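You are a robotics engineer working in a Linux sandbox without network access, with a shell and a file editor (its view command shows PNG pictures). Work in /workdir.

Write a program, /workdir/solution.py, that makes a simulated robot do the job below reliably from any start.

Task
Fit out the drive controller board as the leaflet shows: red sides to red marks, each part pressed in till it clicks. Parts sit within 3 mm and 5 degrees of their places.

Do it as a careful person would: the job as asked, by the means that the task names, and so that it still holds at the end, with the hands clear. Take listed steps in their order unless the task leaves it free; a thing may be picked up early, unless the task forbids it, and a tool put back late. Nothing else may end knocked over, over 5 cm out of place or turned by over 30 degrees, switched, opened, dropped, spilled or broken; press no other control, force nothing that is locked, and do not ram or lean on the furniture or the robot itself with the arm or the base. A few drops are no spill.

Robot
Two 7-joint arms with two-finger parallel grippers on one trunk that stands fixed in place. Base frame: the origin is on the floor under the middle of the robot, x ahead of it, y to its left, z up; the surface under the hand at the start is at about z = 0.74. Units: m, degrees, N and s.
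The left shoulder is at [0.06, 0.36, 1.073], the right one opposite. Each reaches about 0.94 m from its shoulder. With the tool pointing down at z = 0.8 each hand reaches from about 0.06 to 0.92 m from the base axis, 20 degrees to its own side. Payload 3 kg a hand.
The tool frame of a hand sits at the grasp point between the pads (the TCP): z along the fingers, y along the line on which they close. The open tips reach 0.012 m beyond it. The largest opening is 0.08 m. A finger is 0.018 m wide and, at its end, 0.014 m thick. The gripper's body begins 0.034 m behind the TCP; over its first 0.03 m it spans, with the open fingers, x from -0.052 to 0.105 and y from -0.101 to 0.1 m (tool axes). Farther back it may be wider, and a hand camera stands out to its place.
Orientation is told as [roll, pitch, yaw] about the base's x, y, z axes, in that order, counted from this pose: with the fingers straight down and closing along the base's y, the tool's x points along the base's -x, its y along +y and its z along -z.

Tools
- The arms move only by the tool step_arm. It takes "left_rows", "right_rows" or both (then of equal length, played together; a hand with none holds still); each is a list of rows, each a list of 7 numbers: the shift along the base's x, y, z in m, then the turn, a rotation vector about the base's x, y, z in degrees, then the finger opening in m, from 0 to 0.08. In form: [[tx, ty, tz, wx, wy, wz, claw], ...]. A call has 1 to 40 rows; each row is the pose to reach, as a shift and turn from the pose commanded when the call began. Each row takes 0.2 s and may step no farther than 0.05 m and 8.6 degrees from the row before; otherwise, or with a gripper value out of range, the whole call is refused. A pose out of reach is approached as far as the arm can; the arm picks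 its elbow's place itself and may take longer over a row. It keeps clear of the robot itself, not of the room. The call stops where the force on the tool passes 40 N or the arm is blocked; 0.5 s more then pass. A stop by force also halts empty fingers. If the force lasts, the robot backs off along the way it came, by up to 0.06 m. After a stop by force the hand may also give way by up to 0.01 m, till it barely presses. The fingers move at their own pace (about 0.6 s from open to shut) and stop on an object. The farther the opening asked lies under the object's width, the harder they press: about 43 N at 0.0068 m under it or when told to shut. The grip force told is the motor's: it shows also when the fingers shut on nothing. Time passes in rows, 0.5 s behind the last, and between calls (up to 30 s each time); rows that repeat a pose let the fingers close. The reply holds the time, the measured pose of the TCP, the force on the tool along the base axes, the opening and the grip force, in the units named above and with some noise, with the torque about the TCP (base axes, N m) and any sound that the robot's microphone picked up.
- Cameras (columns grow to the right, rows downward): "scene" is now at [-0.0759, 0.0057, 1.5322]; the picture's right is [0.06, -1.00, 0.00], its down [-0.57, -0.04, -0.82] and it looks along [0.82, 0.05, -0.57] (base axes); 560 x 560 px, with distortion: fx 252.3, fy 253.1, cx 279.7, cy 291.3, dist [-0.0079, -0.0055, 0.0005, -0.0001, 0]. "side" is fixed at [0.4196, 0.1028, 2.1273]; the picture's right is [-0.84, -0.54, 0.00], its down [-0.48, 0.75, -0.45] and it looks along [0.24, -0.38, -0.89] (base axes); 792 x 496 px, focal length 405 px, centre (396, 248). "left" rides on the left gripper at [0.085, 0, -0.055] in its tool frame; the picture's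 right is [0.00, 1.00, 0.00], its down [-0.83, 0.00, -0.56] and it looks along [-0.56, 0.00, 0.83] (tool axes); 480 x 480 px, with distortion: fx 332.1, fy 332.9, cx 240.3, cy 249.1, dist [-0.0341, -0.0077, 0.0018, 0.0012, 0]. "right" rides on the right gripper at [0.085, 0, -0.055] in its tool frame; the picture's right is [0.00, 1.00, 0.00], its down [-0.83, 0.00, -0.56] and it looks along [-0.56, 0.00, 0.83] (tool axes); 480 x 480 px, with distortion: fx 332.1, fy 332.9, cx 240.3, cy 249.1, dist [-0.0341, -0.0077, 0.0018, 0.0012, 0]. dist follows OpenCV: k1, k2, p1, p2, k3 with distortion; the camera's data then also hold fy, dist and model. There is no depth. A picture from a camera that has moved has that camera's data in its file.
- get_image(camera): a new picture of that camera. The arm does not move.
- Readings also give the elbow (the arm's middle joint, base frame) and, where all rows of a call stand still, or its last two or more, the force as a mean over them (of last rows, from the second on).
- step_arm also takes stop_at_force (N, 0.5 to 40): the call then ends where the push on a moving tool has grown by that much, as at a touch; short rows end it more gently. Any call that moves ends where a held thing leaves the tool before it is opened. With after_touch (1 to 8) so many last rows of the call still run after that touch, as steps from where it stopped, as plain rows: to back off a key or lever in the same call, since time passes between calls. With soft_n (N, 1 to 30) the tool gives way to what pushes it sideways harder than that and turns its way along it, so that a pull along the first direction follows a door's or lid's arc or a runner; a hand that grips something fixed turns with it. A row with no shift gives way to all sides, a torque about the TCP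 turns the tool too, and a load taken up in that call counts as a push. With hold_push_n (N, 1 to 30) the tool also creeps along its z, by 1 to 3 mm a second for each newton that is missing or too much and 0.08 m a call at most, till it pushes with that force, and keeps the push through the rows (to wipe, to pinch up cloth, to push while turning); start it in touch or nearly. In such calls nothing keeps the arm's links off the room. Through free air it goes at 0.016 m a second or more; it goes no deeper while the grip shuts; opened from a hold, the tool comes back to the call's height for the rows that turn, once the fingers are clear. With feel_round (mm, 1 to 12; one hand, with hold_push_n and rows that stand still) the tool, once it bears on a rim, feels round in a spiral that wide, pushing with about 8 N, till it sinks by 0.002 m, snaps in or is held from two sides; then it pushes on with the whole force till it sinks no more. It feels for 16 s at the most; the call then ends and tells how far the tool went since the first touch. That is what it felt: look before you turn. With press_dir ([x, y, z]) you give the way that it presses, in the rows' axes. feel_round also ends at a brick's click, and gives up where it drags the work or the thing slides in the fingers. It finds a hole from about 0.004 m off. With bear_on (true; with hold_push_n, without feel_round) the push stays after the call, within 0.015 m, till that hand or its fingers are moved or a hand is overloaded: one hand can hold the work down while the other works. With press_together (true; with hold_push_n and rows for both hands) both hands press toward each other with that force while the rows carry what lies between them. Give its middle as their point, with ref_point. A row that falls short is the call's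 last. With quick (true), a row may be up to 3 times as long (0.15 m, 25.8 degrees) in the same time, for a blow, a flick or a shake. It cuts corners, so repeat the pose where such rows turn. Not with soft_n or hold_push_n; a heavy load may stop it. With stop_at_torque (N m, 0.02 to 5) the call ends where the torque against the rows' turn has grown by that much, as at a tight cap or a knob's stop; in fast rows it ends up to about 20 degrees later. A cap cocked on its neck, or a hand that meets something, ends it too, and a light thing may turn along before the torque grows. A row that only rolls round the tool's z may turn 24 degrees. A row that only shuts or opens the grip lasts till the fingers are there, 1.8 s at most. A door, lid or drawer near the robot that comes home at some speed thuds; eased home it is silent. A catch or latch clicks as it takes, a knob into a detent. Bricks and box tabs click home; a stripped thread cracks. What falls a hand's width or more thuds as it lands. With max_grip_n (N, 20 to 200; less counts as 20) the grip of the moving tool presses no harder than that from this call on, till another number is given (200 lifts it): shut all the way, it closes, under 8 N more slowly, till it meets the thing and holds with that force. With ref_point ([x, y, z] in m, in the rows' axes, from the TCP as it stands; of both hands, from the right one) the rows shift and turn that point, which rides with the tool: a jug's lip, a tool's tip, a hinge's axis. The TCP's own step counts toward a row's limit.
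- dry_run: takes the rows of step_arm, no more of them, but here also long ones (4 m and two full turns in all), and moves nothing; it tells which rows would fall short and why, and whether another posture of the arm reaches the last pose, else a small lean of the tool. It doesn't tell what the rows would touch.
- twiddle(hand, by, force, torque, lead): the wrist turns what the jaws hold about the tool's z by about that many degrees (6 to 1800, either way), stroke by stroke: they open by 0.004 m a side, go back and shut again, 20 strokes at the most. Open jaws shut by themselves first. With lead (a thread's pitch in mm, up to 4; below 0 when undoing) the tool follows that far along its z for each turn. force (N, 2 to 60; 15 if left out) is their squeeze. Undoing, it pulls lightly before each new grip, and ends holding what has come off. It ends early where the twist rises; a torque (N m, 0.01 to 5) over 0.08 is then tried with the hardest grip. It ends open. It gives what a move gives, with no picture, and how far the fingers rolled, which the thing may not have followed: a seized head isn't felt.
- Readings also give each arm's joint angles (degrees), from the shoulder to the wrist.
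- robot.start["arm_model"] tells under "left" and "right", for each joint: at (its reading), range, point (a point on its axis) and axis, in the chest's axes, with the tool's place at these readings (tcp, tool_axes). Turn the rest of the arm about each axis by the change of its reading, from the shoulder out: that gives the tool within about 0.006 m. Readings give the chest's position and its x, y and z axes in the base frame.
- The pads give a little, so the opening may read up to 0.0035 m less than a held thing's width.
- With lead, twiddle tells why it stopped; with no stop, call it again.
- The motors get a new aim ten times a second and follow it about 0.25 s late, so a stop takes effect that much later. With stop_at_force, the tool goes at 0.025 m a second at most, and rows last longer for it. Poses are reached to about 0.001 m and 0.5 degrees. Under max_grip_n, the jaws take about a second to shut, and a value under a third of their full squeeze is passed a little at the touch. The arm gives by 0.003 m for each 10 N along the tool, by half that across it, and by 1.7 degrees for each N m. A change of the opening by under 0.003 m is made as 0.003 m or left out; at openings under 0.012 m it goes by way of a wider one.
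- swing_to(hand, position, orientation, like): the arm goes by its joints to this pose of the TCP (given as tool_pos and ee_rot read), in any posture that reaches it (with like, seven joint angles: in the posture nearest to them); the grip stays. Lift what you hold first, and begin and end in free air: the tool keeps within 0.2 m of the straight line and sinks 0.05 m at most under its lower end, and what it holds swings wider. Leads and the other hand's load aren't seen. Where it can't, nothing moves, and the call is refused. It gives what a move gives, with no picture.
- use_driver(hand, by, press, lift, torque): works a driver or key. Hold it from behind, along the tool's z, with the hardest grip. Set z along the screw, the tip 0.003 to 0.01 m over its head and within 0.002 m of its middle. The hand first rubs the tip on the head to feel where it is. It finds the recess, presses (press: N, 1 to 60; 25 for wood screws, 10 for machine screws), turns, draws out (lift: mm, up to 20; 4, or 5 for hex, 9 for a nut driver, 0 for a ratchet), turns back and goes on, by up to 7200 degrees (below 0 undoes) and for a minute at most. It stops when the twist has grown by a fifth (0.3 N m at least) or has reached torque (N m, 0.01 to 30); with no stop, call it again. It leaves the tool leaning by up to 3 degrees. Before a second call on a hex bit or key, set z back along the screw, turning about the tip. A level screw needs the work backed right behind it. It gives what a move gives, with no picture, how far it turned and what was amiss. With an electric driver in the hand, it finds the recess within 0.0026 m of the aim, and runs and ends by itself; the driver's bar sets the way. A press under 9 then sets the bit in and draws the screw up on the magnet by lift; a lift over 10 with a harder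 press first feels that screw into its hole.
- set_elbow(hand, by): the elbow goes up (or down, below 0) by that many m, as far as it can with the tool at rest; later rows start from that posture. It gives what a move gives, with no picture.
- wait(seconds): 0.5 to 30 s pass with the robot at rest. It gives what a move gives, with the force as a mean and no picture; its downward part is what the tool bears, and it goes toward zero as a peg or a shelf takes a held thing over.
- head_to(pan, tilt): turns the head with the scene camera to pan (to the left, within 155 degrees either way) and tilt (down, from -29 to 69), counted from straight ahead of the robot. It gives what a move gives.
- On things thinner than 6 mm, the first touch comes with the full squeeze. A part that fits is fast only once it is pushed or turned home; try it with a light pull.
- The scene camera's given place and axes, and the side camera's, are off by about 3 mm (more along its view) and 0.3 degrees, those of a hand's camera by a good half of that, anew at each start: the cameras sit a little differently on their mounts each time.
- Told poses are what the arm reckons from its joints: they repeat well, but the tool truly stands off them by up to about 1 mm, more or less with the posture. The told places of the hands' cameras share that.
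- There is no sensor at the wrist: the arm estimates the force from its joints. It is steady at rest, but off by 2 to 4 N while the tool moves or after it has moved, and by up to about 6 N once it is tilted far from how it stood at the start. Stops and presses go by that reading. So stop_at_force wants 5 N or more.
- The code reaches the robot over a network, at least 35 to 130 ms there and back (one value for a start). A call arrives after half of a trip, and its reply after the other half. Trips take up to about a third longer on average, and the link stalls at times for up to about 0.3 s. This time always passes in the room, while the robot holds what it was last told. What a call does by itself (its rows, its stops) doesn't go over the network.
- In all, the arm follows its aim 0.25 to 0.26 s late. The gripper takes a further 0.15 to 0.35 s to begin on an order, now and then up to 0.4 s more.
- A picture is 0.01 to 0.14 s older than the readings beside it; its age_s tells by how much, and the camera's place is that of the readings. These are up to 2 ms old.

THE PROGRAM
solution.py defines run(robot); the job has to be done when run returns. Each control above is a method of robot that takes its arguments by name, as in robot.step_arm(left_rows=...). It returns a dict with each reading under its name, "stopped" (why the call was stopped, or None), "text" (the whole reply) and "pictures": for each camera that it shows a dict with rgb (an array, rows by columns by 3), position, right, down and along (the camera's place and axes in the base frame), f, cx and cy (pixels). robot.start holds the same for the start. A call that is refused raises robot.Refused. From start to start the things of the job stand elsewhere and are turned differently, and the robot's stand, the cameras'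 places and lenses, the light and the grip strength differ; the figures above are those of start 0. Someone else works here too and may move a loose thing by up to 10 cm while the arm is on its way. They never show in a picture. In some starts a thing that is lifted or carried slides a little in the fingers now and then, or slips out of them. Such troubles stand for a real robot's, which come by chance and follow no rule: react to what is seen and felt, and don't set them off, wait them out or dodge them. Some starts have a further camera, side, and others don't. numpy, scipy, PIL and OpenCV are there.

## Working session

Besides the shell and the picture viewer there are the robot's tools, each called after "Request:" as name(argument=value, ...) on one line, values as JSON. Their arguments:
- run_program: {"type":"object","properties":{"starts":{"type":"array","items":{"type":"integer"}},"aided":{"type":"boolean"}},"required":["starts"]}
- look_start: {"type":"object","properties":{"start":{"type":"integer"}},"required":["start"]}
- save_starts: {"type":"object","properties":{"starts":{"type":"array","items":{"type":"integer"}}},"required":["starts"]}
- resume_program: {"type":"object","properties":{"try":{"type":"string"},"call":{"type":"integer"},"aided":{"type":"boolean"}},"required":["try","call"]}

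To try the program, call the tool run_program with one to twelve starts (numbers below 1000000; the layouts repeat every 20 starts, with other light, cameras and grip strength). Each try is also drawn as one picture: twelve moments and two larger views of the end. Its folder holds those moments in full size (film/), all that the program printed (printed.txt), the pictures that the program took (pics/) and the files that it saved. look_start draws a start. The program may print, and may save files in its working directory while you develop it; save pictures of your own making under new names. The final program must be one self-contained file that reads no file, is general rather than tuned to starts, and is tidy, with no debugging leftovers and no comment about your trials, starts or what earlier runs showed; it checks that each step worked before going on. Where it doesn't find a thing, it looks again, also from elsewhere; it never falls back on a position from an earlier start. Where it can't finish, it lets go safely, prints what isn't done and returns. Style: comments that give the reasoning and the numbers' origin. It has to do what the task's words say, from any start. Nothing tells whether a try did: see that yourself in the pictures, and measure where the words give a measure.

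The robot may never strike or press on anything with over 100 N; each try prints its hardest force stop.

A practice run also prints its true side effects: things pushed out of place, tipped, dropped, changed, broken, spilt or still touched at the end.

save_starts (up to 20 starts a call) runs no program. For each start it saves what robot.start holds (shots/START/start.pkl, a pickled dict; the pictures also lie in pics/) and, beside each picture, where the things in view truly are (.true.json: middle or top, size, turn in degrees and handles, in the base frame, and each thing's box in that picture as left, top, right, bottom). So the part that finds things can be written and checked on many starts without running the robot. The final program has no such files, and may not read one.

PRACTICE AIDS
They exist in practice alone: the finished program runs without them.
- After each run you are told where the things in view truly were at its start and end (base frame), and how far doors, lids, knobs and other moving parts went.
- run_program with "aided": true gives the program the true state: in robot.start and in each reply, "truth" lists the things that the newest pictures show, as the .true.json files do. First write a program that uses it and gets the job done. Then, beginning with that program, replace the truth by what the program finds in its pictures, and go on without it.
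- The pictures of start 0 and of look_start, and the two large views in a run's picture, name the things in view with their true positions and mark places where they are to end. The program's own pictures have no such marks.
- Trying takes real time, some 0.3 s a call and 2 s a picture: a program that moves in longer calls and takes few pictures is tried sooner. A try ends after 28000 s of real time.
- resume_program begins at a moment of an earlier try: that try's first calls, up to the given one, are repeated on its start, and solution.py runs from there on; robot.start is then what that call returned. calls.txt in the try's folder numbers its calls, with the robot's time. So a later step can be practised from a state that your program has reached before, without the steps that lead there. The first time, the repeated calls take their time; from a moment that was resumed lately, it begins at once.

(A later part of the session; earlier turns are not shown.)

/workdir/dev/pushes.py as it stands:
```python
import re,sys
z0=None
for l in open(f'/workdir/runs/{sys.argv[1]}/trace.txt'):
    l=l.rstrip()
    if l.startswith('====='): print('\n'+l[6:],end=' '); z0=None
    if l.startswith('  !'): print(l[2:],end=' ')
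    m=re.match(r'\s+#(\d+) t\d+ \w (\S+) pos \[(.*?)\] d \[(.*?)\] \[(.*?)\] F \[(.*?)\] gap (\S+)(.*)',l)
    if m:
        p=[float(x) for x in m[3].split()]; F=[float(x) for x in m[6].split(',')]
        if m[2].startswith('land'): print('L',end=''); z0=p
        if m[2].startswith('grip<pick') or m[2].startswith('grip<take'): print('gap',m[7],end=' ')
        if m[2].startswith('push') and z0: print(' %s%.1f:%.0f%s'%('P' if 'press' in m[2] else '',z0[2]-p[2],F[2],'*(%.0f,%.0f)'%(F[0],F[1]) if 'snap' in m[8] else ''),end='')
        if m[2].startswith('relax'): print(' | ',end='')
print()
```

Request:
run_program(starts=[6,7,8,10,11,14,5,9,12,13,15,17], aided=true)

```text
start 6: the program ran to its end; ended at 768 s after 478 calls; force stops 1, the hardest at 40 N; side effects: none; picture: runs/010_start6/film.png
truly, at the start (base frame, m): drive controller board middle [0.693, -0.047, 0.769], turned -90.0 degrees; purple driver module middle [0.764, 0.237, 0.761], turned -90.0 degrees; green terminal block middle [0.828, 0.237, 0.762], turned -90.0 degrees; purple driver module middle [0.764, 0.195, 0.761], turned -90.0 degrees; green terminal block middle [0.828, 0.195, 0.762], turned -90.0 degrees; purple driver module middle [0.764, 0.153, 0.761], turned -90.0 degrees; green terminal block middle [0.828, 0.153, 0.762], turned -90.0 degrees; purple driver module middle [0.763, 0.111, 0.761], turned -90.0 degrees; green terminal block middle [0.828, 0.111, 0.762], turned -90.0 degrees; orange terminal block middle [0.826, -0.333, 0.762], turned -90.0 degrees; red fuse middle [0.825, -0.208, 0.763], turned -90.0 degrees; blue fuse middle [0.824, -0.246, 0.763], turned -90.0 degrees; yellow fuse middle [0.824, -0.284, 0.763], turned -90.0 degrees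; blue processor module middle [0.704, 0.213, 0.758], turned -90.0 degrees; black radio module middle [0.704, 0.133, 0.758], turned -90.0 degrees; grey relay middle [0.758, -0.228, 0.77], turned -90.0 degrees
truly, at the end (base frame, m): drive controller board middle [0.694, -0.047, 0.769], turned -90.0 degrees; purple driver module middle [0.717, 0.002, 0.779], turned -90.0 degrees; green terminal block middle [0.756, -0.078, 0.779], turned -91.0 degrees; purple driver module middle [0.716, -0.038, 0.779], turned -90.0 degrees; green terminal block middle [0.757, 0.002, 0.779], turned -90.0 degrees; purple driver module middle [0.716, -0.078, 0.779], turned -90.0 degrees; green terminal block middle [0.757, 0.042, 0.779], turned -90.0 degrees; purple driver module middle [0.717, 0.042, 0.779], turned -90.0 degrees; green terminal block middle [0.756, -0.038, 0.779], turned -91.0 degrees; orange terminal block middle [0.756, -0.132, 0.779], turned -90.0 degrees; red fuse middle [0.718, -0.11, 0.78], turned -90.0 degrees; blue fuse middle [0.717, -0.132, 0.78], turned -90.0 degrees; blue processor module middle [0.679, 0.031, 0.777], turned -90.0 degrees; black radio module middle [0.678, -0.034, 0.777], turned -91.0 degrees; grey relay middle [0.678, -0.137, 0.787], turned -90.0 degrees; grey relay middle [0.678, -0.091, 0.787], turned -90.0 degrees
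start 6
real 1334 s

start 7: the program ran to its end; ended at 773 s after 490 calls; force stops 0; side effects: none; picture: runs/010_start7/film.png
truly, at the start (base frame, m): drive controller board middle [0.692, -0.055, 0.769], turned -90.0 degrees; purple driver module middle [0.762, 0.23, 0.761], turned -90.0 degrees; green terminal block middle [0.826, 0.23, 0.762], turned -90.0 degrees; purple driver module middle [0.762, 0.188, 0.761], turned -90.0 degrees; green terminal block middle [0.826, 0.188, 0.762], turned -90.0 degrees; purple driver module middle [0.762, 0.146, 0.761], turned -90.0 degrees; green terminal block middle [0.826, 0.146, 0.762], turned -90.0 degrees; purple driver module middle [0.762, 0.104, 0.761], turned -90.0 degrees; green terminal block middle [0.826, 0.104, 0.762], turned -90.0 degrees; orange terminal block middle [0.826, -0.34, 0.762], turned -90.0 degrees; red fuse middle [0.824, -0.215, 0.763], turned -90.0 degrees; blue fuse middle [0.824, -0.253, 0.763], turned -90.0 degrees; yellow fuse middle [0.824, -0.291, 0.763], turned -90.0 degrees; blue processor module middle [0.702, 0.205, 0.758], turned -90.0 degrees; black radio module middle [0.702, 0.125, 0.758], turned -90.0 degrees; grey relay middle [0.757, -0.235, 0.77], turned -90.0 degrees
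truly, at the end (base frame, m): drive controller board middle [0.693, -0.055, 0.769], turned -90.0 degrees; purple driver module middle [0.716, -0.045, 0.779], turned -90.0 degrees; green terminal block middle [0.756, -0.045, 0.779], turned -90.0 degrees; purple driver module middle [0.716, -0.005, 0.78], turned -90.0 degrees; green terminal block middle [0.756, -0.005, 0.779], turned -90.0 degrees; purple driver module middle [0.715, -0.085, 0.78], turned -90.0 degrees; green terminal block middle [0.756, 0.035, 0.779], turned -90.0 degrees; purple driver module middle [0.716, 0.035, 0.78], turned -91.0 degrees; green terminal block middle [0.755, -0.085, 0.779], turned -90.0 degrees; orange terminal block middle [0.755, -0.139, 0.779], turned -90.0 degrees; red fuse middle [0.717, -0.117, 0.78], turned -90.0 degrees; blue fuse middle [0.717, -0.139, 0.78], turned -90.0 degrees; yellow fuse middle [0.717, -0.161, 0.78], turned -90.0 degrees; blue processor module middle [0.678, 0.024, 0.777], turned -90.0 degrees; black radio module middle [0.678, -0.041, 0.777], turned -90.0 degrees; grey relay middle [0.677, -0.145, 0.787], turned -91.0 degrees
start 7
real 1361 s

start 8: the program ran to its end; ended at 795 s after 512 calls; force stops 0; side effects: none; picture: runs/010_start8/film.png
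truly, at the start (base frame, m): drive controller board middle [0.692, -0.055, 0.769], turned -90.0 degrees; purple driver module middle [0.762, 0.23, 0.761], turned -90.0 degrees; green terminal block middle [0.826, 0.23, 0.762], turned -90.0 degrees; purple driver module middle [0.762, 0.188, 0.761], turned -90.0 degrees; green terminal block middle [0.826, 0.188, 0.762], turned -90.0 degrees; purple driver module middle [0.762, 0.146, 0.761], turned -90.0 degrees; green terminal block middle [0.826, 0.146, 0.762], turned -90.0 degrees; purple driver module middle [0.762, 0.104, 0.761], turned -90.0 degrees; green terminal block middle [0.826, 0.104, 0.762], turned -90.0 degrees; orange terminal block middle [0.826, -0.34, 0.762], turned -90.0 degrees; red fuse middle [0.824, -0.215, 0.763], turned -90.0 degrees; blue fuse middle [0.824, -0.253, 0.763], turned -90.0 degrees; yellow fuse middle [0.824, -0.291, 0.763], turned -90.0 degrees; blue processor module middle [0.702, 0.206, 0.758], turned -90.0 degrees; black radio module middle [0.702, 0.125, 0.758], turned -90.0 degrees; grey relay middle [0.757, -0.235, 0.77], turned -90.0 degrees
truly, at the end (base frame, m): drive controller board middle [0.694, -0.055, 0.769], turned -90.0 degrees; purple driver module middle [0.716, -0.005, 0.78], turned -90.0 degrees; green terminal block middle [0.756, -0.085, 0.779], turned -90.0 degrees; purple driver module middle [0.716, 0.034, 0.78], turned -90.0 degrees; green terminal block middle [0.756, 0.035, 0.779], turned -90.0 degrees; purple driver module middle [0.716, -0.085, 0.779], turned -90.0 degrees; green terminal block middle [0.756, -0.005, 0.779], turned -90.0 degrees; purple driver module middle [0.716, -0.045, 0.779], turned -90.0 degrees; green terminal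 block middle [0.756, -0.045, 0.779], turned -90.0 degrees; orange terminal block middle [0.756, -0.139, 0.779], turned -90.0 degrees; red fuse middle [0.718, -0.117, 0.78], turned -90.0 degrees; blue fuse middle [0.718, -0.139, 0.78], turned -90.0 degrees; blue processor module middle [0.678, 0.023, 0.777], turned -90.0 degrees; black radio module middle [0.678, -0.041, 0.777], turned -90.0 degrees; grey relay middle [0.678, -0.099, 0.787], turned -91.0 degrees; grey relay middle [0.678, -0.145, 0.787], turned -90.0 degrees
start 8
real 1363 s

start 10: the program ran to its end; ended at 943 s after 573 calls; force stops 2, the hardest at 52 N; side effects: none; picture: runs/010_start10/film.png
truly, at the start (base frame, m): drive controller board middle [0.694, -0.068, 0.769], turned -90.0 degrees; purple driver module middle [0.763, 0.218, 0.761], turned -90.0 degrees; green terminal block middle [0.827, 0.218, 0.762], turned -90.0 degrees; purple driver module middle [0.763, 0.176, 0.761], turned -90.0 degrees; green terminal block middle [0.827, 0.176, 0.762], turned -90.0 degrees; purple driver module middle [0.763, 0.134, 0.761], turned -90.0 degrees; green terminal block middle [0.827, 0.134, 0.762], turned -90.0 degrees; purple driver module middle [0.763, 0.092, 0.761], turned -90.0 degrees; green terminal block middle [0.828, 0.092, 0.762], turned -90.0 degrees; orange terminal block middle [0.83, -0.352, 0.762], turned -90.0 degrees; red fuse middle [0.827, -0.227, 0.763], turned -90.0 degrees; blue fuse middle [0.827, -0.265, 0.763], turned -90.0 degrees; yellow fuse middle [0.827, -0.303, 0.763], turned -90.0 degrees; blue processor module middle [0.703, 0.193, 0.758], turned -90.0 degrees; black radio module middle [0.703, 0.112, 0.758], turned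 -90.0 degrees; grey relay middle [0.76, -0.247, 0.77], turned -90.0 degrees
truly, at the end (base frame, m): drive controller board middle [0.689, -0.049, 0.769], turned -93.0 degrees; purple driver module middle [0.711, -0.04, 0.779], turned -93.0 degrees; green terminal block middle [0.749, -0.082, 0.779], turned -93.0 degrees; purple driver module middle [0.713, 0.0, 0.78], turned -93.0 degrees; green terminal block middle [0.755, 0.038, 0.779], turned -93.0 degrees; purple driver module middle [0.709, -0.08, 0.78], turned -93.0 degrees; green terminal block middle [0.753, -0.002, 0.779], turned -93.0 degrees; purple driver module middle [0.715, 0.04, 0.779], turned -93.0 degrees; green terminal block middle [0.751, -0.042, 0.779], turned -93.0 degrees; orange terminal block middle [0.802, -0.206, 0.757], turned 50.0 degrees; red fuse middle [0.71, -0.112, 0.78], turned -93.0 degrees; blue fuse middle [0.709, -0.134, 0.78], turned -93.0 degrees; blue processor module middle [0.677, 0.031, 0.777], turned -93.0 degrees; black radio module middle [0.674, -0.034, 0.777], turned -93.0 degrees; grey relay middle [0.552, -0.32, 0.748], turned -121.0 degrees; grey relay middle [0.619, -0.205, 0.762], turned 103.0 degrees
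start 10
PACK SETBACK it slipped out
DISPLAY SETBACK the board has moved
DISPLAY SETBACK it is not to be seen
GYRO SETBACK the board has moved
GYRO SETBACK the board has moved
RELAY 1 SETBACK the board has moved
RELAY 1 SETBACK the board has moved
RELAY 2 SETBACK it is not to be seen
RELAY 2 SETBACK it is not to be seen
SPEED SETBACK the board has moved
SPEED SETBACK the board has moved
real 1368 s

start 11: the program ran to its end; ended at 713 s after 418 calls; force stops 1, the hardest at 40 N; side effects: none; picture: runs/010_start11/film.png
truly, at the start (base frame, m): drive controller board middle [0.692, -0.055, 0.769], turned -90.0 degrees; purple driver module middle [0.762, 0.23, 0.761], turned -90.0 degrees; green terminal block middle [0.826, 0.23, 0.762], turned -90.0 degrees; purple driver module middle [0.762, 0.188, 0.761], turned -90.0 degrees; green terminal block middle [0.826, 0.188, 0.762], turned -90.0 degrees; purple driver module middle [0.762, 0.146, 0.761], turned -90.0 degrees; green terminal block middle [0.826, 0.146, 0.762], turned -90.0 degrees; purple driver module middle [0.762, 0.104, 0.761], turned -90.0 degrees; green terminal block middle [0.826, 0.104, 0.762], turned -90.0 degrees; orange terminal block middle [0.826, -0.34, 0.762], turned -90.0 degrees; red fuse middle [0.824, -0.215, 0.763], turned -90.0 degrees; blue fuse middle [0.824, -0.253, 0.763], turned -90.0 degrees; yellow fuse middle [0.824, -0.291, 0.763], turned -90.0 degrees; blue processor module middle [0.702, 0.206, 0.758], turned -90.0 degrees; black radio module middle [0.702, 0.125, 0.758], turned -90.0 degrees; grey relay middle [0.757, -0.235, 0.77], turned -90.0 degrees
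truly, at the end (base frame, m): drive controller board middle [0.686, -0.054, 0.769], turned -89.0 degrees; purple driver module middle [0.707, -0.004, 0.779], turned -89.0 degrees; green terminal block middle [0.748, -0.083, 0.779], turned -90.0 degrees; purple driver module middle [0.706, 0.036, 0.779], turned -89.0 degrees; green terminal block middle [0.746, 0.037, 0.779], turned -90.0 degrees; purple driver module middle [0.708, -0.084, 0.779], turned -89.0 degrees; green terminal block middle [0.747, -0.003, 0.779], turned -89.0 degrees; purple driver module middle [0.707, -0.044, 0.78], turned -89.0 degrees; green terminal block middle [0.747, -0.043, 0.779], turned -89.0 degrees; orange terminal block middle [0.749, -0.137, 0.779], turned -89.0 degrees; red fuse middle [0.711, -0.116, 0.78], turned -89.0 degrees; blue fuse middle [0.711, -0.138, 0.78], turned -89.0 degrees; yellow fuse middle [0.711, -0.16, 0.78], turned -89.0 degrees; blue processor module middle [0.672, 0.022, 0.775], turned -89.0 degrees; black radio module middle [0.669, -0.04, 0.777], turned -90.0 degrees; grey relay middle [0.671, -0.098, 0.787], turned -89.0 degrees
start 11
NO CLICK
real 1214 s

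start 14: the program ran to its end; ended at 684 s after 408 calls; force stops 0; side effects: none; picture: runs/010_start14/film.png
truly, at the start (base frame, m): drive controller board middle [0.692, -0.055, 0.769], turned -90.0 degrees; purple driver module middle [0.762, 0.23, 0.761], turned -90.0 degrees; green terminal block middle [0.826, 0.23, 0.762], turned -90.0 degrees; purple driver module middle [0.762, 0.188, 0.761], turned -90.0 degrees; green terminal block middle [0.826, 0.188, 0.762], turned -90.0 degrees; purple driver module middle [0.762, 0.146, 0.761], turned -90.0 degrees; green terminal block middle [0.826, 0.146, 0.762], turned -90.0 degrees; purple driver module middle [0.762, 0.104, 0.761], turned -90.0 degrees; green terminal block middle [0.826, 0.104, 0.762], turned -90.0 degrees; orange terminal block middle [0.826, -0.34, 0.762], turned -90.0 degrees; red fuse middle [0.824, -0.215, 0.763], turned -90.0 degrees; blue fuse middle [0.824, -0.253, 0.763], turned -90.0 degrees; yellow fuse middle [0.824, -0.291, 0.763], turned -90.0 degrees; blue processor module middle [0.702, 0.205, 0.758], turned -90.0 degrees; black radio module middle [0.702, 0.125, 0.758], turned -90.0 degrees; grey relay middle [0.757, -0.235, 0.77], turned -90.0 degrees
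truly, at the end (base frame, m): drive controller board middle [0.682, -0.053, 0.769], turned -87.0 degrees; purple driver module middle [0.701, -0.002, 0.779], turned -87.0 degrees; green terminal block middle [0.743, -0.039, 0.779], turned -87.0 degrees; purple driver module middle [0.699, 0.038, 0.78], turned -87.0 degrees; green terminal block middle [0.741, 0.0, 0.779], turned -87.0 degrees; purple driver module middle [0.705, -0.082, 0.779], turned -87.0 degrees; green terminal block middle [0.739, 0.04, 0.779], turned -87.0 degrees; purple driver module middle [0.703, -0.042, 0.78], turned -87.0 degrees; green terminal block middle [0.745, -0.079, 0.779], turned -87.0 degrees; orange terminal block middle [0.748, -0.133, 0.779], turned -87.0 degrees; red fuse middle [0.709, -0.113, 0.78], turned -87.0 degrees; blue fuse middle [0.71, -0.135, 0.78], turned -87.0 degrees; yellow fuse middle [0.711, -0.157, 0.78], turned -87.0 degrees; blue processor module middle [0.662, 0.025, 0.778], turned -87.0 degrees; black radio module middle [0.665, -0.04, 0.777], turned -87.0 degrees; grey relay middle [0.668, -0.097, 0.787], turned -87.0 degrees
start 14
real 1204 s

start 5: the program ran to its end; ended at 570 s after 343 calls; force stops 0; side effects: none; picture: runs/010_start5/film.png
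truly, at the start (base frame, m): drive controller board middle [0.692, -0.055, 0.769], turned -90.0 degrees; purple driver module middle [0.762, 0.23, 0.761], turned -90.0 degrees; green terminal block middle [0.826, 0.23, 0.762], turned -90.0 degrees; purple driver module middle [0.762, 0.188, 0.761], turned -90.0 degrees; green terminal block middle [0.826, 0.188, 0.762], turned -90.0 degrees; purple driver module middle [0.762, 0.146, 0.761], turned -90.0 degrees; green terminal block middle [0.826, 0.146, 0.762], turned -90.0 degrees; purple driver module middle [0.762, 0.104, 0.761], turned -90.0 degrees; green terminal block middle [0.826, 0.104, 0.762], turned -90.0 degrees; orange terminal block middle [0.826, -0.34, 0.762], turned -90.0 degrees; red fuse middle [0.824, -0.215, 0.763], turned -90.0 degrees; blue fuse middle [0.824, -0.253, 0.763], turned -90.0 degrees; yellow fuse middle [0.824, -0.291, 0.763], turned -90.0 degrees; blue processor module middle [0.702, 0.206, 0.758], turned -90.0 degrees; black radio module middle [0.702, 0.125, 0.758], turned -90.0 degrees; grey relay middle [0.757, -0.235, 0.77], turned -90.0 degrees
truly, at the end (base frame, m): drive controller board middle [0.692, -0.055, 0.769], turned -90.0 degrees; purple driver module middle [0.76, 0.22, 0.761], turned -90.0 degrees; green terminal block middle [0.821, 0.208, 0.77], turned -90.0 degrees; purple driver module middle [0.745, 0.119, 0.761], turned -90.0 degrees; green terminal block middle [0.789, 0.105, 0.757], turned -24.0 degrees; purple driver module middle [0.768, 0.142, 0.761], turned -86.0 degrees; green terminal block middle [0.796, 0.084, 0.762], turned 161.0 degrees; purple driver module middle [0.761, 0.102, 0.761], turned -90.0 degrees; green terminal block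 middle [0.837, 0.056, 0.757], turned 147.0 degrees; orange terminal block middle [0.763, -0.209, 0.759], turned 16.0 degrees; red fuse middle [0.676, -0.118, 0.777], turned -89.0 degrees; blue fuse middle [0.721, -0.139, 0.785], turned -92.0 degrees; blue processor module middle [0.702, 0.206, 0.758], turned -90.0 degrees; black radio module middle [0.686, 0.024, 0.774], turned -96.0 degrees; grey relay middle [0.688, -0.1, 0.79], turned -91.0 degrees; grey relay middle [0.747, -0.264, 0.766], turned -90.0 degrees
start 5
real 579 s

start 9: the program ran to its end; ended at 567 s after 339 calls; force stops 0; side effects: none; picture: runs/010_start9/film.png
truly, at the start (base frame, m): drive controller board middle [0.692, -0.055, 0.769], turned -90.0 degrees; purple driver module middle [0.762, 0.23, 0.761], turned -90.0 degrees; green terminal block middle [0.826, 0.23, 0.762], turned -90.0 degrees; purple driver module middle [0.762, 0.188, 0.761], turned -90.0 degrees; green terminal block middle [0.826, 0.188, 0.762], turned -90.0 degrees; purple driver module middle [0.762, 0.146, 0.761], turned -90.0 degrees; green terminal block middle [0.826, 0.146, 0.762], turned -90.0 degrees; purple driver module middle [0.762, 0.104, 0.761], turned -90.0 degrees; green terminal block middle [0.826, 0.104, 0.762], turned -90.0 degrees; orange terminal block middle [0.826, -0.34, 0.762], turned -90.0 degrees; red fuse middle [0.824, -0.215, 0.763], turned -90.0 degrees; blue fuse middle [0.824, -0.253, 0.763], turned -90.0 degrees; yellow fuse middle [0.824, -0.291, 0.763], turned -90.0 degrees; blue processor module middle [0.702, 0.205, 0.758], turned -90.0 degrees; black radio module middle [0.702, 0.125, 0.758], turned -90.0 degrees; grey relay middle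 [0.757, -0.235, 0.77], turned -90.0 degrees
truly, at the end (base frame, m): drive controller board middle [0.692, -0.055, 0.769], turned -90.0 degrees; purple driver module middle [0.775, 0.197, 0.761], turned 92.0 degrees; green terminal block middle [0.804, 0.146, 0.761], turned 84.0 degrees; purple driver module middle [0.762, 0.187, 0.761], turned -90.0 degrees; green terminal block middle [0.792, 0.09, 0.757], turned -90.0 degrees; purple driver module middle [0.714, -0.08, 0.785], turned -90.0 degrees; green terminal block middle [0.797, -0.018, 0.761], turned -83.0 degrees; purple driver module middle [0.775, 0.088, 0.762], turned -89.0 degrees; green terminal block middle [0.806, 0.021, 0.757], turned -90.0 degrees; orange terminal block middle [0.754, -0.139, 0.78], turned -90.0 degrees; red fuse middle [0.766, -0.159, 0.77], turned -54.0 degrees; blue fuse middle [0.784, -0.219, 0.753], turned 21.0 degrees; yellow fuse middle [0.752, -0.212, 0.753], turned -90.0 degrees; blue processor module middle [0.652, 0.086, 0.757], turned -159.0 degrees; black radio module middle [0.698, 0.089, 0.758], turned -90.0 degrees; grey relay middle [0.72, -0.202, 0.762], turned -1.0 degrees
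start 9
DRIVE 2 SETBACK the fingers met something
real 552 s

start 12: the program ran to its end; ended at 666 s after 416 calls; force stops 0; side effects: none; picture: runs/010_start12/film.png
truly, at the start (base frame, m): drive controller board middle [0.694, -0.05, 0.769], turned -88.0 degrees; purple driver module middle [0.756, 0.237, 0.761], turned -88.0 degrees; green terminal block middle [0.82, 0.239, 0.762], turned -88.0 degrees; purple driver module middle [0.757, 0.195, 0.761], turned -88.0 degrees; green terminal block middle [0.821, 0.197, 0.762], turned -88.0 degrees; purple driver module middle [0.758, 0.153, 0.761], turned -88.0 degrees; green terminal block middle [0.823, 0.155, 0.762], turned -88.0 degrees; purple driver module middle [0.76, 0.111, 0.761], turned -88.0 degrees; green terminal block middle [0.824, 0.113, 0.762], turned -88.0 degrees; orange terminal block middle [0.836, -0.331, 0.762], turned -88.0 degrees; blue processor module middle [0.697, 0.211, 0.758], turned -88.0 degrees; black radio module middle [0.699, 0.13, 0.758], turned -88.0 degrees; grey relay middle [0.764, -0.228, 0.77], turned -88.0 degrees; grey relay middle [0.766, -0.288, 0.77], turned -88.0 degrees; teal display module middle [0.638, 0.168, 0.758], turned -88.0 degrees; white gyro module middle [0.694, -0.23, 0.757], turned -88.0 degrees
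truly, at the end (base frame, m): drive controller board middle [0.694, -0.05, 0.769], turned -88.0 degrees; purple driver module middle [0.685, 0.17, 0.758], turned -90.0 degrees; green terminal block middle [0.756, -0.038, 0.779], turned -89.0 degrees; purple driver module middle [0.752, 0.174, 0.761], turned -88.0 degrees; green terminal block middle [0.757, -0.078, 0.779], turned -88.0 degrees; purple driver module middle [0.759, 0.153, 0.761], turned -88.0 degrees; green terminal block middle [0.755, 0.002, 0.779], turned -88.0 degrees; purple driver module middle [0.715, 0.006, 0.785], turned -88.0 degrees; green terminal block middle [0.754, 0.042, 0.779], turned -88.0 degrees; orange terminal block middle [0.759, -0.132, 0.779], turned -89.0 degrees; blue fuse middle [0.832, -0.244, 0.763], turned -89.0 degrees; blue processor module middle [0.697, 0.211, 0.758], turned -88.0 degrees; black radio module middle [0.699, 0.13, 0.758], turned -88.0 degrees; grey relay middle [0.738, -0.187, 0.768], turned -88.0 degrees; grey relay middle [0.744, -0.261, 0.764], turned 175.0 degrees; teal display module middle [0.638, 0.169, 0.758], turned -88.0 degrees
start 12
DRIVE 4 SETBACK the fingers met something
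RADIO SETBACK the fingers met something
PROCESSOR SETBACK the fingers met something
real 810 s

start 13: the program ran to its end; ended at 613 s after 379 calls; force stops 0; side effects: none; picture: runs/010_start13/film.png
truly, at the start (base frame, m): drive controller board middle [0.692, -0.055, 0.769], turned -90.0 degrees; purple driver module middle [0.762, 0.23, 0.761], turned -90.0 degrees; green terminal block middle [0.826, 0.23, 0.762], turned -90.0 degrees; purple driver module middle [0.762, 0.188, 0.761], turned -90.0 degrees; green terminal block middle [0.826, 0.188, 0.762], turned -90.0 degrees; purple driver module middle [0.762, 0.146, 0.761], turned -90.0 degrees; green terminal block middle [0.826, 0.146, 0.762], turned -90.0 degrees; purple driver module middle [0.762, 0.104, 0.761], turned -90.0 degrees; green terminal block middle [0.826, 0.104, 0.762], turned -90.0 degrees; orange terminal block middle [0.826, -0.34, 0.762], turned -90.0 degrees; red fuse middle [0.824, -0.215, 0.763], turned -90.0 degrees; blue fuse middle [0.824, -0.253, 0.763], turned -90.0 degrees; yellow fuse middle [0.824, -0.291, 0.763], turned -90.0 degrees; blue processor module middle [0.702, 0.206, 0.758], turned -90.0 degrees; black radio module middle [0.702, 0.125, 0.758], turned -90.0 degrees; grey relay middle [0.757, -0.235, 0.77], turned -90.0 degrees
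truly, at the end (base frame, m): drive controller board middle [0.692, -0.055, 0.769], turned -90.0 degrees; purple driver module middle [0.714, -0.04, 0.785], turned -90.0 degrees; green terminal block middle [0.754, -0.085, 0.779], turned -90.0 degrees; purple driver module middle [0.744, 0.087, 0.758], turned -138.0 degrees; green terminal block middle [0.754, 0.035, 0.779], turned -90.0 degrees; purple driver module middle [0.714, -0.089, 0.786], turned -90.0 degrees; green terminal block middle [0.754, -0.005, 0.779], turned -90.0 degrees; purple driver module middle [0.762, 0.103, 0.761], turned -91.0 degrees; green terminal block middle [0.754, -0.045, 0.779], turned -90.0 degrees; red fuse middle [0.791, -0.196, 0.753], turned -90.0 degrees; blue fuse middle [0.722, -0.139, 0.785], turned -89.0 degrees; yellow fuse middle [0.783, -0.277, 0.764], turned -76.0 degrees; blue processor module middle [0.679, 0.023, 0.78], turned -99.0 degrees; black radio module middle [0.688, 0.008, 0.774], turned -95.0 degrees; grey relay middle [0.683, -0.098, 0.794], turned -89.0 degrees; grey relay middle [0.706, -0.199, 0.768], turned -90.0 degrees
start 13
real 822 s

start 15: the program ran to its end; ended at 743 s after 461 calls; force stops 1, the hardest at 40 N; side effects: none; picture: runs/010_start15/film.png
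truly, at the start (base frame, m): drive controller board middle [0.692, -0.055, 0.769], turned -90.0 degrees; purple driver module middle [0.762, 0.23, 0.761], turned -90.0 degrees; green terminal block middle [0.826, 0.23, 0.762], turned -90.0 degrees; purple driver module middle [0.762, 0.188, 0.761], turned -90.0 degrees; green terminal block middle [0.826, 0.188, 0.762], turned -90.0 degrees; purple driver module middle [0.762, 0.146, 0.761], turned -90.0 degrees; green terminal block middle [0.826, 0.146, 0.762], turned -90.0 degrees; purple driver module middle [0.762, 0.104, 0.761], turned -90.0 degrees; green terminal block middle [0.826, 0.104, 0.762], turned -90.0 degrees; orange terminal block middle [0.826, -0.34, 0.762], turned -90.0 degrees; red fuse middle [0.824, -0.215, 0.763], turned -90.0 degrees; blue fuse middle [0.824, -0.253, 0.763], turned -90.0 degrees; yellow fuse middle [0.824, -0.291, 0.763], turned -90.0 degrees; blue processor module middle [0.702, 0.206, 0.758], turned -90.0 degrees; black radio module middle [0.702, 0.125, 0.758], turned -90.0 degrees; grey relay middle [0.757, -0.235, 0.77], turned -90.0 degrees
truly, at the end (base frame, m): drive controller board middle [0.691, -0.053, 0.769], turned -89.0 degrees; purple driver module middle [0.711, 0.038, 0.78], turned -89.0 degrees; green terminal block middle [0.752, -0.042, 0.779], turned -90.0 degrees; purple driver module middle [0.62, 0.25, 0.761], turned -90.0 degrees; green terminal block middle [0.751, 0.038, 0.779], turned -90.0 degrees; purple driver module middle [0.713, -0.082, 0.779], turned -89.0 degrees; green terminal block middle [0.752, -0.002, 0.779], turned -89.0 degrees; purple driver module middle [0.712, -0.042, 0.78], turned -89.0 degrees; green terminal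 block middle [0.753, -0.082, 0.779], turned -89.0 degrees; orange terminal block middle [0.754, -0.136, 0.779], turned -89.0 degrees; red fuse middle [0.778, -0.157, 0.76], turned 0.0 degrees; blue fuse middle [0.712, -0.134, 0.785], turned -96.0 degrees; yellow fuse middle [0.82, -0.296, 0.762], turned -90.0 degrees; blue processor module middle [0.695, 0.158, 0.758], turned -89.0 degrees; black radio module middle [0.683, 0.02, 0.774], turned -89.0 degrees; grey relay middle [0.696, -0.102, 0.785], turned -93.0 degrees
start 15
DRIVE 2 SETBACK it does not go in
real 1213 s

start 17: the program ran to its end; ended at 684 s after 437 calls; force stops 0; side effects: none; picture: runs/010_start17/film.png
truly, at the start (base frame, m): drive controller board middle [0.692, -0.055, 0.769], turned -90.0 degrees; purple driver module middle [0.762, 0.23, 0.761], turned -90.0 degrees; green terminal block middle [0.826, 0.23, 0.762], turned -90.0 degrees; purple driver module middle [0.762, 0.188, 0.761], turned -90.0 degrees; green terminal block middle [0.826, 0.188, 0.762], turned -90.0 degrees; purple driver module middle [0.762, 0.146, 0.761], turned -90.0 degrees; green terminal block middle [0.826, 0.146, 0.762], turned -90.0 degrees; purple driver module middle [0.762, 0.104, 0.761], turned -90.0 degrees; green terminal block middle [0.826, 0.104, 0.762], turned -90.0 degrees; orange terminal block middle [0.826, -0.34, 0.762], turned -90.0 degrees; red fuse middle [0.824, -0.215, 0.763], turned -90.0 degrees; blue fuse middle [0.824, -0.253, 0.763], turned -90.0 degrees; yellow fuse middle [0.824, -0.291, 0.763], turned -90.0 degrees; blue processor module middle [0.702, 0.205, 0.758], turned -90.0 degrees; black radio module middle [0.702, 0.125, 0.758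], turned -90.0 degrees; grey relay middle [0.757, -0.235, 0.77], turned -90.0 degrees
truly, at the end (base frame, m): drive controller board middle [0.693, -0.056, 0.769], turned -90.0 degrees; green terminal block middle [0.755, 0.034, 0.779], turned -90.0 degrees; purple driver module middle [0.793, 0.192, 0.761], turned -104.0 degrees; green terminal block middle [0.755, -0.046, 0.779], turned -90.0 degrees; purple driver module middle [0.715, -0.086, 0.78], turned -90.0 degrees; green terminal block middle [0.755, -0.086, 0.779], turned -90.0 degrees; purple driver module middle [0.715, 0.034, 0.779], turned -90.0 degrees; green terminal block middle [0.755, -0.006, 0.779], turned -90.0 degrees; orange terminal block middle [0.755, -0.14, 0.779], turned -90.0 degrees; red fuse middle [0.717, -0.118, 0.78], turned -91.0 degrees; blue fuse middle [0.717, -0.14, 0.78], turned -91.0 degrees; yellow fuse middle [0.717, -0.162, 0.78], turned -91.0 degrees; blue processor module middle [0.699, 0.188, 0.758], turned -90.0 degrees; black radio module middle [0.677, -0.039, 0.783], turned -90.0 degrees; grey relay middle [0.689, -0.201, 0.759], turned 61.0 degrees; grey relay middle [0.693, -0.178, 0.774], turned -87.0 degrees
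start 17
DRIVE 2 SETBACK the grip missed
real 987 s
```

```bash
cd /workdir && for s in 6 7 8 10 15 17; do echo "#### $s"; python dev/pushes.py 010_start$s | awk -F'|' 'NF>2 || (NF==1 && $0!~/DROP/ && length($0)>3)' | cut -c1-330; done; for s in 11 14; do echo "## $s"; grep "=====\|FEEL" runs/010_start$s/trace.txt | tr -d '\n' | sed 's/=====/\n/g; s/  */ /g' | cut -c1-170; done
```

```text
#### 6
#### 7
RADIO #301 gap 32.7 LLLL 1.6:16 | L 3.2:10 3.4:15 | LL 0.9:12 2.4:17 5.5:18*(-4,1) | 
#### 8
MOTOR 1 #52 gap 20.4 LL 1.1:12 1.4:18 | LL 1.6:12 1.6:17 | LL 1.3:10 1.3:13 | LLLLL 7.2:0 7.5:7 7.7:12 8.4:17*(-1,0) | 
MOTOR 3 #123 gap 20.0 LL 0.4:11 0.4:16 | LLLLL 1.4:11 1.4:14 | LL 1.1:10 1.1:15 | LLL 6.9:2 7.0:7 7.1:12 7.3:17 8.1:22*(-4,0) | 
RADIO #340 gap 32.8 LLLL 1.6:10 1.7:16 | LLLL 2.5:7 3.0:13 3.3:17 4.9:22 7.7:24*(-4,2) | 
#### 10
PACK #25 gap 15.3 
DISPLAY #370 
GYRO #393 gap 20.9 
GYRO #413 gap 20.7 
RELAY 1 #439 gap 22.3 
RELAY 1 #459 gap 22.3 
RELAY 2 #479 
RELAY 2 #502 
SPEED #525 gap 19.0 
SPEED #545 gap 20.7 
#### 15
DRIVE 2 #158 gap 8.1 L 1.2:10 1.7:16 | LLL 1.5:12 1.9:18 | LLLL 1.2:13 1.4:17 | LL 1.3:12 1.6:16 | LL 0.8:14 0.8:19 | LLL 1.8:12 2.6:15 | 
DRIVE 3 #220 gap 8.1 LLLLLL 3.0:8 3.1:14 3.2:21 3.4:27 3.6:32 | LLLL 3.4:7 3.8:12 4.2:19 5.6:21 6.3:28 9.1:2*(1,-0) | 
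DRIVE 4 #259 gap 8.1 LL 2.7:9 2.8:14 3.0:20 3.2:26 3.0:32 | LLLLL 2.3:8 2.7:14 4.8:16 7.7:18*(-2,0) | 
#### 17
MOTOR 2 #74 gap 20.3 LL 2.0:11 2.1:16 | LLLLL 6.9:1 7.4:8 7.4:13 7.5:17 8.6:22*(-4,2) | 
MOTOR 3 #106 gap 20.3 LLLLLLL 2.1:10 2.3:15 | LLL 7.6:1 8.0:6 8.1:12 8.2:17 9.1:22*(-7,3) | 
DRIVE 2 #190 gap 0.0 gap 17.0 
DRIVE 3 #204 gap 8.0 LLL 2.0:13 2.1:17 2.4:22 2.5:29 2.8:35 | LLL 3.0:10 3.4:16 5.1:20 8.3:18*(-2,0) | 
## 11

 PACK #25 !FEEL [0.64 0.88 0.89] -> [-0.44 -0.06 -0.15 0.71 -0.81 -7.81] 6s True stopped in row 2 (right hand): it sank and bears again, or is held from two sides; the co
 MOTOR 1 #44 !FEEL [ 0.34 -0.44 1.39] -> [ 0.49 -0.15 -0.04 -0.25 -0.57 -6.92] 6s False stopped in row 2 (left hand): it sank and bears again, or is held from two sides; 
 MOTOR 2 #74 !FEEL [0.13 0.42 0.81] -> [-0.11 -0.12 0.76 -0.5 -1.17 -7.59] 6s True stopped in row 2 (left hand): it sank and bears again, or is held from two sides; the c
 MOTOR 3 #91 !FEEL [0.09 0.3 0.76] -> [ 0.41 -0.16 -0.46 -0.02 -0.55 -7.64] 6s True stopped in row 2 (left hand): it sank and bears again, or is held from two sides; the 
 MOTOR 4 #108 !FEEL [1.11 0.1 0.3 ] -> [-0.16 0.15 -0.23 -0.03 0.5 -8.3 ] 3s True stopped in row 2 (left hand): it sank and bears again, or is held from two sides; the co
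 DRIVE 1 #125 !FEEL [-0.01 0.15 0.97] -> [ 0.08 -0.26 -0.17 -0. 0.2 -6.43] 5s True stopped in row 2 (left hand): it sank and bears again, or is held from two sides; the c
 DRIVE 2 #142 !FEEL [-0.34 0.09 0.99] -> [-0.4 -0.29 0.18 0.13 0.1 -6.31] 4s True stopped in row 2 (left hand): it sank and bears again, or is held from two sides; the co
 DRIVE 3 #159 !FEEL [-0.39 0.37 1.14] -> [ 1.14 -0.7 -0.12 -0.04 -0.53 -2.76] 6s False stopped in row 2 (left hand): it sank and bears again, or is held from two sides; t
 DRIVE 4 #186 !FEEL [-0.25 -0.13 0.89] -> [-0.62 -0.25 -0.02 0.3 -0.1 -6.31] 4s True stopped in row 2 (left hand): it sank and bears again, or is held from two sides; the
 10 A #203 !FEEL [0.31 1.53 1.08] -> [ 0.13 0.26 -0.02 0.61 -0.22 -6.92] 6s True stopped in row 2 (right hand): it sank and bears again, or is held from two sides; the co
 15 A #221 !FEEL [0.5 0.51 0.33] -> [ 0.15 0.06 0.02 0.26 0.25 -7.17] 6s True stopped in row 2 (right hand): it sank and bears again, or is held from two sides; the comma
 20 A #238 !FEEL [-0.98 0.29 0.76] -> [ 0.22 0.07 -0.12 0.1 0.39 -7.74] 4s True stopped in row 2 (right hand): it sank and bears again, or is held from two sides; the com
 RADIO #255 !FEEL [ 0.64 -0.54 0.99] -> [ 0.9 -0.87 0.11 -0.75 -3.24 -3.81] 6s False stopped in row 2 (left hand): it sank and bears again, or is held from two sides; the
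 PROCESSOR #282 !FEEL [1.52 0.48 2.38] -> [-0.34 -0.15 0.17 1.8 4.16 -9.01] 5s False stopped in row 2 (left hand): it sank and bears again, or is held from two sides; the
 DISPLAY #311 !FEEL [0.01 0.58 0.58] -> [ 1.01 -0.69 -0.41 -0.15 0.41 -5.93] 7s True stopped in row 2 (left hand): it sank and bears again, or is held from two sides; the
 GYRO #328 !FEEL [-1.69 0.38 0.09] -> [ 0.52 0.1 -0.8 0.63 0.76 -3.01] 17s False stopped in row 2 (right hand): it sank and bears again, or is held from two sides; the co
 RELAY 1 #354 !FEEL [-0.47 0.57 1.05] -> [-0.35 -0.14 -0.05 -0.06 0.44 -9.05] 7s True stopped in row 2 (right hand): it sank and bears again, or is held from two sides; t
 RELAY 2 #371 !FEEL [-0.02 0.69 0.53] -> [-0.3 -0.48 0.34 0.14 0.03 -8.87] 5s True stopped in row 2 (right hand): it sank and bears again, or is held from two sides; the 
 SPEED #388 !FEEL [ 0.68 -0.35 0.43] -> [ 0.39 -0.07 -0.11 0.12 -0.3 -10.37] 6s False stopped in row 2 (right hand): it sank and bears again, or is held from two sides; t
## 14

 PACK #25 !FEEL [ 0.51 -0.64 0.94] -> [-0.84 0.13 0.18 0.37 0.31 -8.15] 8s True stopped in row 2 (right hand): it sank and bears again, or is held from two sides; the com
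 MOTOR 1 #44 !FEEL [-0.5 -1.26 1.13] -> [ 0.27 0.02 0.37 -1.22 -2.7 -7.27] 6s True stopped in row 2 (left hand): it sank and bears again, or is held from two sides; the c
 MOTOR 2 #64 !FEEL [ 0.09 -0.12 0.37] -> [-0.53 -0.2 0.14 -0.35 -0.9 -7.32] 3s True stopped in row 2 (left hand): it sank and bears again, or is held from two sides; the 
 MOTOR 3 #81 !FEEL [-0.87 0.5 0.73] -> [-0.27 0.11 0.18 -0.21 -0.06 -7.07] 3s True stopped in row 2 (left hand): it sank and bears again, or is held from two sides; the c
 MOTOR 4 #98 !FEEL [ 0.13 -0.05 0.2 ] -> [-0.21 -0.19 -0.26 -0.3 -0.34 -7.41] 3s True stopped in row 2 (left hand): it sank and bears again, or is held from two sides; th
 DRIVE 1 #115 !FEEL [-0.85 0.18 0.93] -> [ 0.45 -0.1 -0.08 -0.38 0.21 -6.37] 4s True stopped in row 2 (left hand): it sank and bears again, or is held from two sides; the
 DRIVE 2 #132 !FEEL [-0.51 0.33 0.73] -> [ 0.2 -0.21 -0.06 0.04 0.32 -6.07] 4s True stopped in row 2 (left hand): it sank and bears again, or is held from two sides; the 
 DRIVE 3 #149 !FEEL [0.99 0.59 0.76] -> [ 0.28 -0.37 0.13 -0.13 0.24 -6.24] 5s True stopped in row 2 (left hand): it sank and bears again, or is held from two sides; the 
 DRIVE 4 #166 !FEEL [-0.3 -0.06 0.88] -> [-0.21 -0.42 -0.07 -0.23 0.32 -6.52] 6s True stopped in row 2 (left hand): it sank and bears again, or is held from two sides; th
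 10 A #183 !FEEL [-1.29 1.67 0.48] -> [ 0.3 0.17 0.25 -0.6 1.68 -8.22] 4s True stopped in row 2 (right hand): it sank and bears again, or is held from two sides; the comm
 15 A #201 !FEEL [0.17 0.41 0.72] -> [ 0.49 0.04 -0.13 -0.17 0.04 -6.98] 6s True stopped in row 2 (right hand): it sank and bears again, or is held from two sides; the co
 20 A #218 !FEEL [-0.25 0.48 0.31] -> [ 0.02 0.14 -0.11 -0.27 1.38 -7.29] 6s True stopped in row 2 (right hand): it sank and bears again, or is held from two sides; the c
 RADIO #235 !FEEL [ 0.86 -0.49 0.91] -> [ 0.82 -0.53 -0.25 0.3 -0.16 -1.59] 5s False stopped in row 2 (left hand): it sank and bears again, or is held from two sides; the
 PROCESSOR #265 !FEEL [-0.19 -0.14 1.46] -> [ 0.54 -0.48 0.44 -0.67 -2.17 -3.04] 14s False stopped in row 2 (left hand): it sank and bears again, or is held from two side
 DISPLAY #291 !FEEL [0.87 0.14 1.58] -> [ 1.15 -0.74 0.25 -0.16 -3.4 -0.92] 6s False stopped in row 2 (left hand): it sank and bears again, or is held from two sides; the
 GYRO #317 !FEEL [-0.53 0.63 0.5 ] -> [-0.03 0.16 0.49 -0.2 0.56 -2.81] 17s False None [ 4.7 -3.8 9.7]
 RELAY 1 #344 !FEEL [ 0.15 -1.47 1.7 ] -> [-0.85 0.08 0.04 0.16 0.28 -6.89] 5s True stopped in row 2 (right hand): it sank and bears again, or is held from two sides; the
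 RELAY 2 #361 !FEEL [0.44 0.69 0.83] -> [-0.31 0.17 -0.59 -0. 0.67 -9.16] 4s True stopped in row 2 (right hand): it sank and bears again, or is held from two sides; the c
 SPEED #378 !FEEL [ 0.46 -0.1 0.81] -> [ 0.4 0.17 0.17 0.65 -0.82 -10.18] 6s False stopped in row 2 (right hand): it sank and bears again, or is held from two sides; the 
```

```bash
cd /workdir && awk '/===== PROCESSOR/,/===== GYRO/' runs/010_start10/trace.txt | cut -c1-190 | head -70
```

```text
===== PROCESSOR #310
  SIGHT processor [ -0.    -0.   -90.   702.95 191.78 751.52]
  #311 t481 l travel<pick pos [703.  193.2 823.2] d [0.05 0.62 0.68] [0.1, -0.2, -0.1] F [-1.3, -0.3, 0.3] gap 70.0  
  #312 look 63 pick<do
  MATCH processor pick<do 0.00 [ -0.    -0.   -98.   709.95 205.78 751.52]
  FIT processor pick<do [63] d [ 0.   -0.    0.    0.   -0.01 -0.  ] sup 0.00 at [709.95 205.78 751.52]
  #313 t484 l travel<park pos [500.2 360.4 968.9] d [0.2  0.4  0.38] [0.1, -0.3, -0.1] F [-0.5, -1.3, 1.3] gap 70.0  
  #314 t485 r travel<look_at pos [ 583.  -283.1  898.2] d [ 0.48  0.41 -0.32] [0.0, 0.0, 0.2] F [-0.8, -0.3, -0.4] gap 79.9  
  #315 look 64 look_at<survey
  SURVEY 4s 45
  #316 t494 r travel<park pos [ 500.2 -359.7  968.4] d [ 0.2   0.3  -0.12] [0.0, -0.1, 0.1] F [-1.8, 0.9, 0.9] gap 79.9  
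  #317 t496 l travel<look_at pos [580.6 146.9 899. ] d [0.33 0.42 0.48] [0.1, -0.2, -0.1] F [0.0, -0.8, -0.6] gap 79.9  
  #318 look 65 look_at<survey
  SURVEY 6s 61
  SIGHT processor [ -0.    -0.   -95.   786.67 222.08 751.52]
  #319 t505 l travel<pick pos [787.6 222.6 823.3] d [ 0.86 -0.28  0.78] [0.1, -0.2, -4.8] F [0.3, -1.1, 2.2] gap 70.0  
  #320 look 66 pick<do
  MATCH processor pick<do 0.89 [ -0.    -0.   -95.   785.97 221.38 751.52]
  FIT processor pick<do [66] d [-0.02  0.   -1.33 -0.46  0.2  -0.03] sup 0.80 at [786.21 221.82 751.49]
  #321 t507 l pick<do pos [787.2 222.3 794.1] d [ 0.9  -0.32  0.61] [0.1, -0.2, -6.2] F [0.7, -0.7, 1.5] gap 54.0  
  #322 t509 l pick<do pos [787.  222.4 768. ] d [ 0.7  -0.22  0.51] [0.1, -0.2, -6.2] F [0.0, -0.2, 1.8] gap 54.0  
  #323 look 67 pick<do
  FIT processor pick<do [66, 67] d [-0.05  0.01 -1.32 -0.53 -0.06  0.56] sup 0.86 at [785.96 221.92 752.08]
  #324 t511 l grip<pick pos [787.  222.5 767.9] d [ 0.7  -0.12  0.41] [0.1, -0.2, -6.2] F [0.0, -0.3, 2.0] gap 44.2  
  #325 t512 l pick<do pos [786.9 222.4 781.4] d [ 0.6  -0.22 -0.09] [0.1, -0.2, -6.2] F [0.3, 0.0, 0.7] gap 44.2  
  #326 t514 l travel<insert pos [680.1  10.7 812. ] d [0.45 0.18 0.48] [0.2, -0.5, 0.0] F [-0.5, -0.1, 1.1] gap 44.2  
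  #327 t515 l insert<do pos [680.2  10.2 798.4] d [ 0.54 -0.32  0.88] [0.0, -0.4, 0.0] F [-1.1, -0.1, 1.1] gap 44.2  
  #328 look 68 measure<insert
  MATCH BOARD measure<insert 0.34 [  0.04  -0.04 -89.7  696.34 -68.2  768.52]
  FIT BOARD measure<insert [68] d [ 0.02 -0.02  0.04  0.03  0.13  0.29] sup 0.91 at [695.27 -68.23 768.81]
  FIT processor measure<insert [68] d [-0.14  0.03 -0.02 -0.03 -0.03 -0.02] sup 0.95 at [ 1.05 -0.77 15.84]
  #329 t517 l land<insert pos [680.3  10.  794.8] d [ 0.58 -0.47  0.49] [0.0, -0.4, 0.5] F [-1.1, -0.4, 1.1] gap 44.2  
  #330 t519 l land<insert pos [680.   10.2 794.9] d [ 0.7  -0.6   0.93] [0.0, -0.4, 0.5] F [0.2, -0.3, 1.6] gap 44.2  
  #331 t520 l land<insert pos [679.9  10.4 794.6] d [ 0.71 -0.51  0.88] [0.0, -0.4, 0.5] F [0.8, -0.4, 1.5] gap 44.2  
  #332 t522 l push<insert pos [679.7  10.1 791.6] d [ 0.51 -0.81  5.38] [0.0, -0.4, 0.5] F [-4.1, 1.3, 10.7] gap 44.2  
  #333 t524 l push<insert pos [679.6  10.3 791.2] d [ 1.8  -1.39  8.98] [-0.5, -0.6, 0.4] F [-3.4, 1.1, 15.2] gap 44.2  
  #334 t525 l push<insert pos [679.7  10.5 786.9] d [ 2.44 -1.5   8.68] [-0.4, -0.6, 0.4] F [-3.6, 1.4, 16.5] gap 44.2  ['heard: snap']
  #335 t527 l relax<insert pos [679.7  10.5 786.9] d [0. 0. 0.] [-0.4, -0.6, 0.4] F [-2.6, -0.3, 1.2] gap 44.2  
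  #336 t528 l grip<insert pos [680.7  10.6 787.7] d [1.  0.1 0.8] [-0.4, -0.6, 0.4] F [-0.1, -0.5, 1.2] gap 49.1  
  #337 t530 l insert<do pos [680.9  10.5 805.1] d [1.2 0.  0.6] [-0.4, -0.6, 0.4] F [0.0, -0.4, 1.5] gap 49.1  
  #338 t531 l travel<look_at pos [670.4   9.6 839.5] d [ 0.35 -0.08  0.69] [0.0, -0.1, -0.1] F [-0.2, -1.9, 2.0] gap 79.9  
  #339 look 69 look_at<inspect
  FIT BOARD inspect<do [69] d [-0.02 -0.02 -0.04  0.1  -0.11 -0.24] sup 0.94 at [695.16 -68.33 768.57]
  FIT processor inspect<do [69] d [-0.3   0.05  0.15  0.24 -0.02 -0.  ] sup 0.90 at [678.74   9.35 770.71]
===== DISPLAY #339
  SIGHT display [ -0.    -0.   -90.   643.87 151.98 751.57]
  #340 t542 l travel<pick pos [644.3 151.8 823.1] d [ 0.43 -0.18  0.53] [0.0, -0.2, 0.0] F [0.2, -1.5, 1.1] gap 64.0  
  #341 look 70 pick<do
  MATCH display pick<do 0.90 [ -0.    -0.   -90.   643.87 151.28 751.57]
  FIT display pick<do [70] d [ 0.   -0.    0.33 -0.48  0.18 -0.05] sup 0.91 at [644.05 151.76 751.52]
  #342 t543 l pick<do pos [644.7 151.1 794.2] d [ 0.65 -0.66  0.68] [0.0, -0.2, 0.4] F [-0.4, -1.2, 1.4] gap 48.0  
  #343 t545 l pick<do pos [644.7 151.2 768.2] d [ 0.65 -0.56  0.68] [0.0, -0.1, 0.4] F [-0.6, -0.1, 1.7] gap 48.0  
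  #344 look 71 pick<do
  FIT display pick<do [70, 71] d [-0.01 -0.    0.4  -0.45  0.24 -0.15] sup 0.88 at [644.11 151.73 751.42]
  #345 t547 l grip<pick pos [644.6 151.2 768.2] d [ 0.55 -0.56  0.68] [0.0, -0.1, 0.4] F [-0.4, -0.1, 1.6] gap 38.6  
  #346 t548 l pick<do pos [644.5 151.1 782.4] d [ 0.45 -0.66  0.88] [0.0, -0.2, 0.4] F [0.2, -0.7, 0.9] gap 38.6  
  #347 t549 l travel<insert pos [642.7   3.1 813.3] d [ 0.47 -0.33  0.84] [0.2, -0.2, 0.4] F [1.1, 0.3, 1.4] gap 38.6  
  #348 t550 l insert<do pos [643.3   3.7 799.2] d [1.05 0.28 0.74] [0.0, -0.2, 0.4] F [-0.2, 0.4, 1.3] gap 38.6  
  #349 look 72 measure<insert
  MATCH BOARD measure<insert 0.34 [  0.01  -0.07 -89.7  696.36 -68.33 768.57]
  FIT BOARD measure<insert [72] d [ 0.02 -0.02  0.02 -0.19  0.42  0.01] sup 0.84 at [695.58 -68.14 768.58]
  FIT display measure<insert [72] d [ 0.14 -0.21  0.18  0.05  0.02  0.02] sup 0.88 at [ 0.49 -0.05 16.76]
  #350 t553 l land<insert pos [643.3   3.7 795.4] d [0.64 0.11 0.5 ] [0.0, -0.1, 0.4] F [0.3, -0.7, 1.3] gap 38.6  
  #351 t554 l land<insert pos [643.4   3.6 795. ] d [1.2  0.09 0.46] [0.0, -0.1, -0.1] F [-0.4, 0.8, 1.3] gap 38.6  
  #352 t556 l land<insert pos [642.5   3.5 795.2] d [ 0.61 -0.    0.7 ] [0.0, -0.1, -0.1] F [0.1, -0.3, 1.1] gap 38.6  
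  #353 t558 l push<insert pos [642.5   3.1 792.6] d [ 0.61 -0.4   5.6 ] [0.0, -0.2, -0.1] F [-4.3, 2.2, 10.7] gap 38.6  
  #354 t559 l push<insert pos [642.4   3.1 792.5] d [ 1.9  -1.25  9.5 ] [-0.2, -0.5, 0.0] F [-4.2, 2.1, 17.3] gap 38.6  
  #355 t561 l push<insert pos [642.4   3.1 792.5] d [ 2.47 -1.6  13.5 ] [-0.2, -0.7, 0.0] F [-4.2, 1.8, 23.5] gap 38.6  
  #356 t562 l push<insert pos [642.4   3.2 792.4] d [ 3.05 -1.86 17.4 ] [-0.3, -0.8, 0.0] F [-4.9, 3.6, 30.6] gap 38.6  
  #357 t564 l push<insert pos [642.5   3.2 792.1] d [ 3.71 -2.2  21.1 ] [-0.4, -0.9, 0.0] F [-7.6, 5.4, 36.5] gap 38.6  
```

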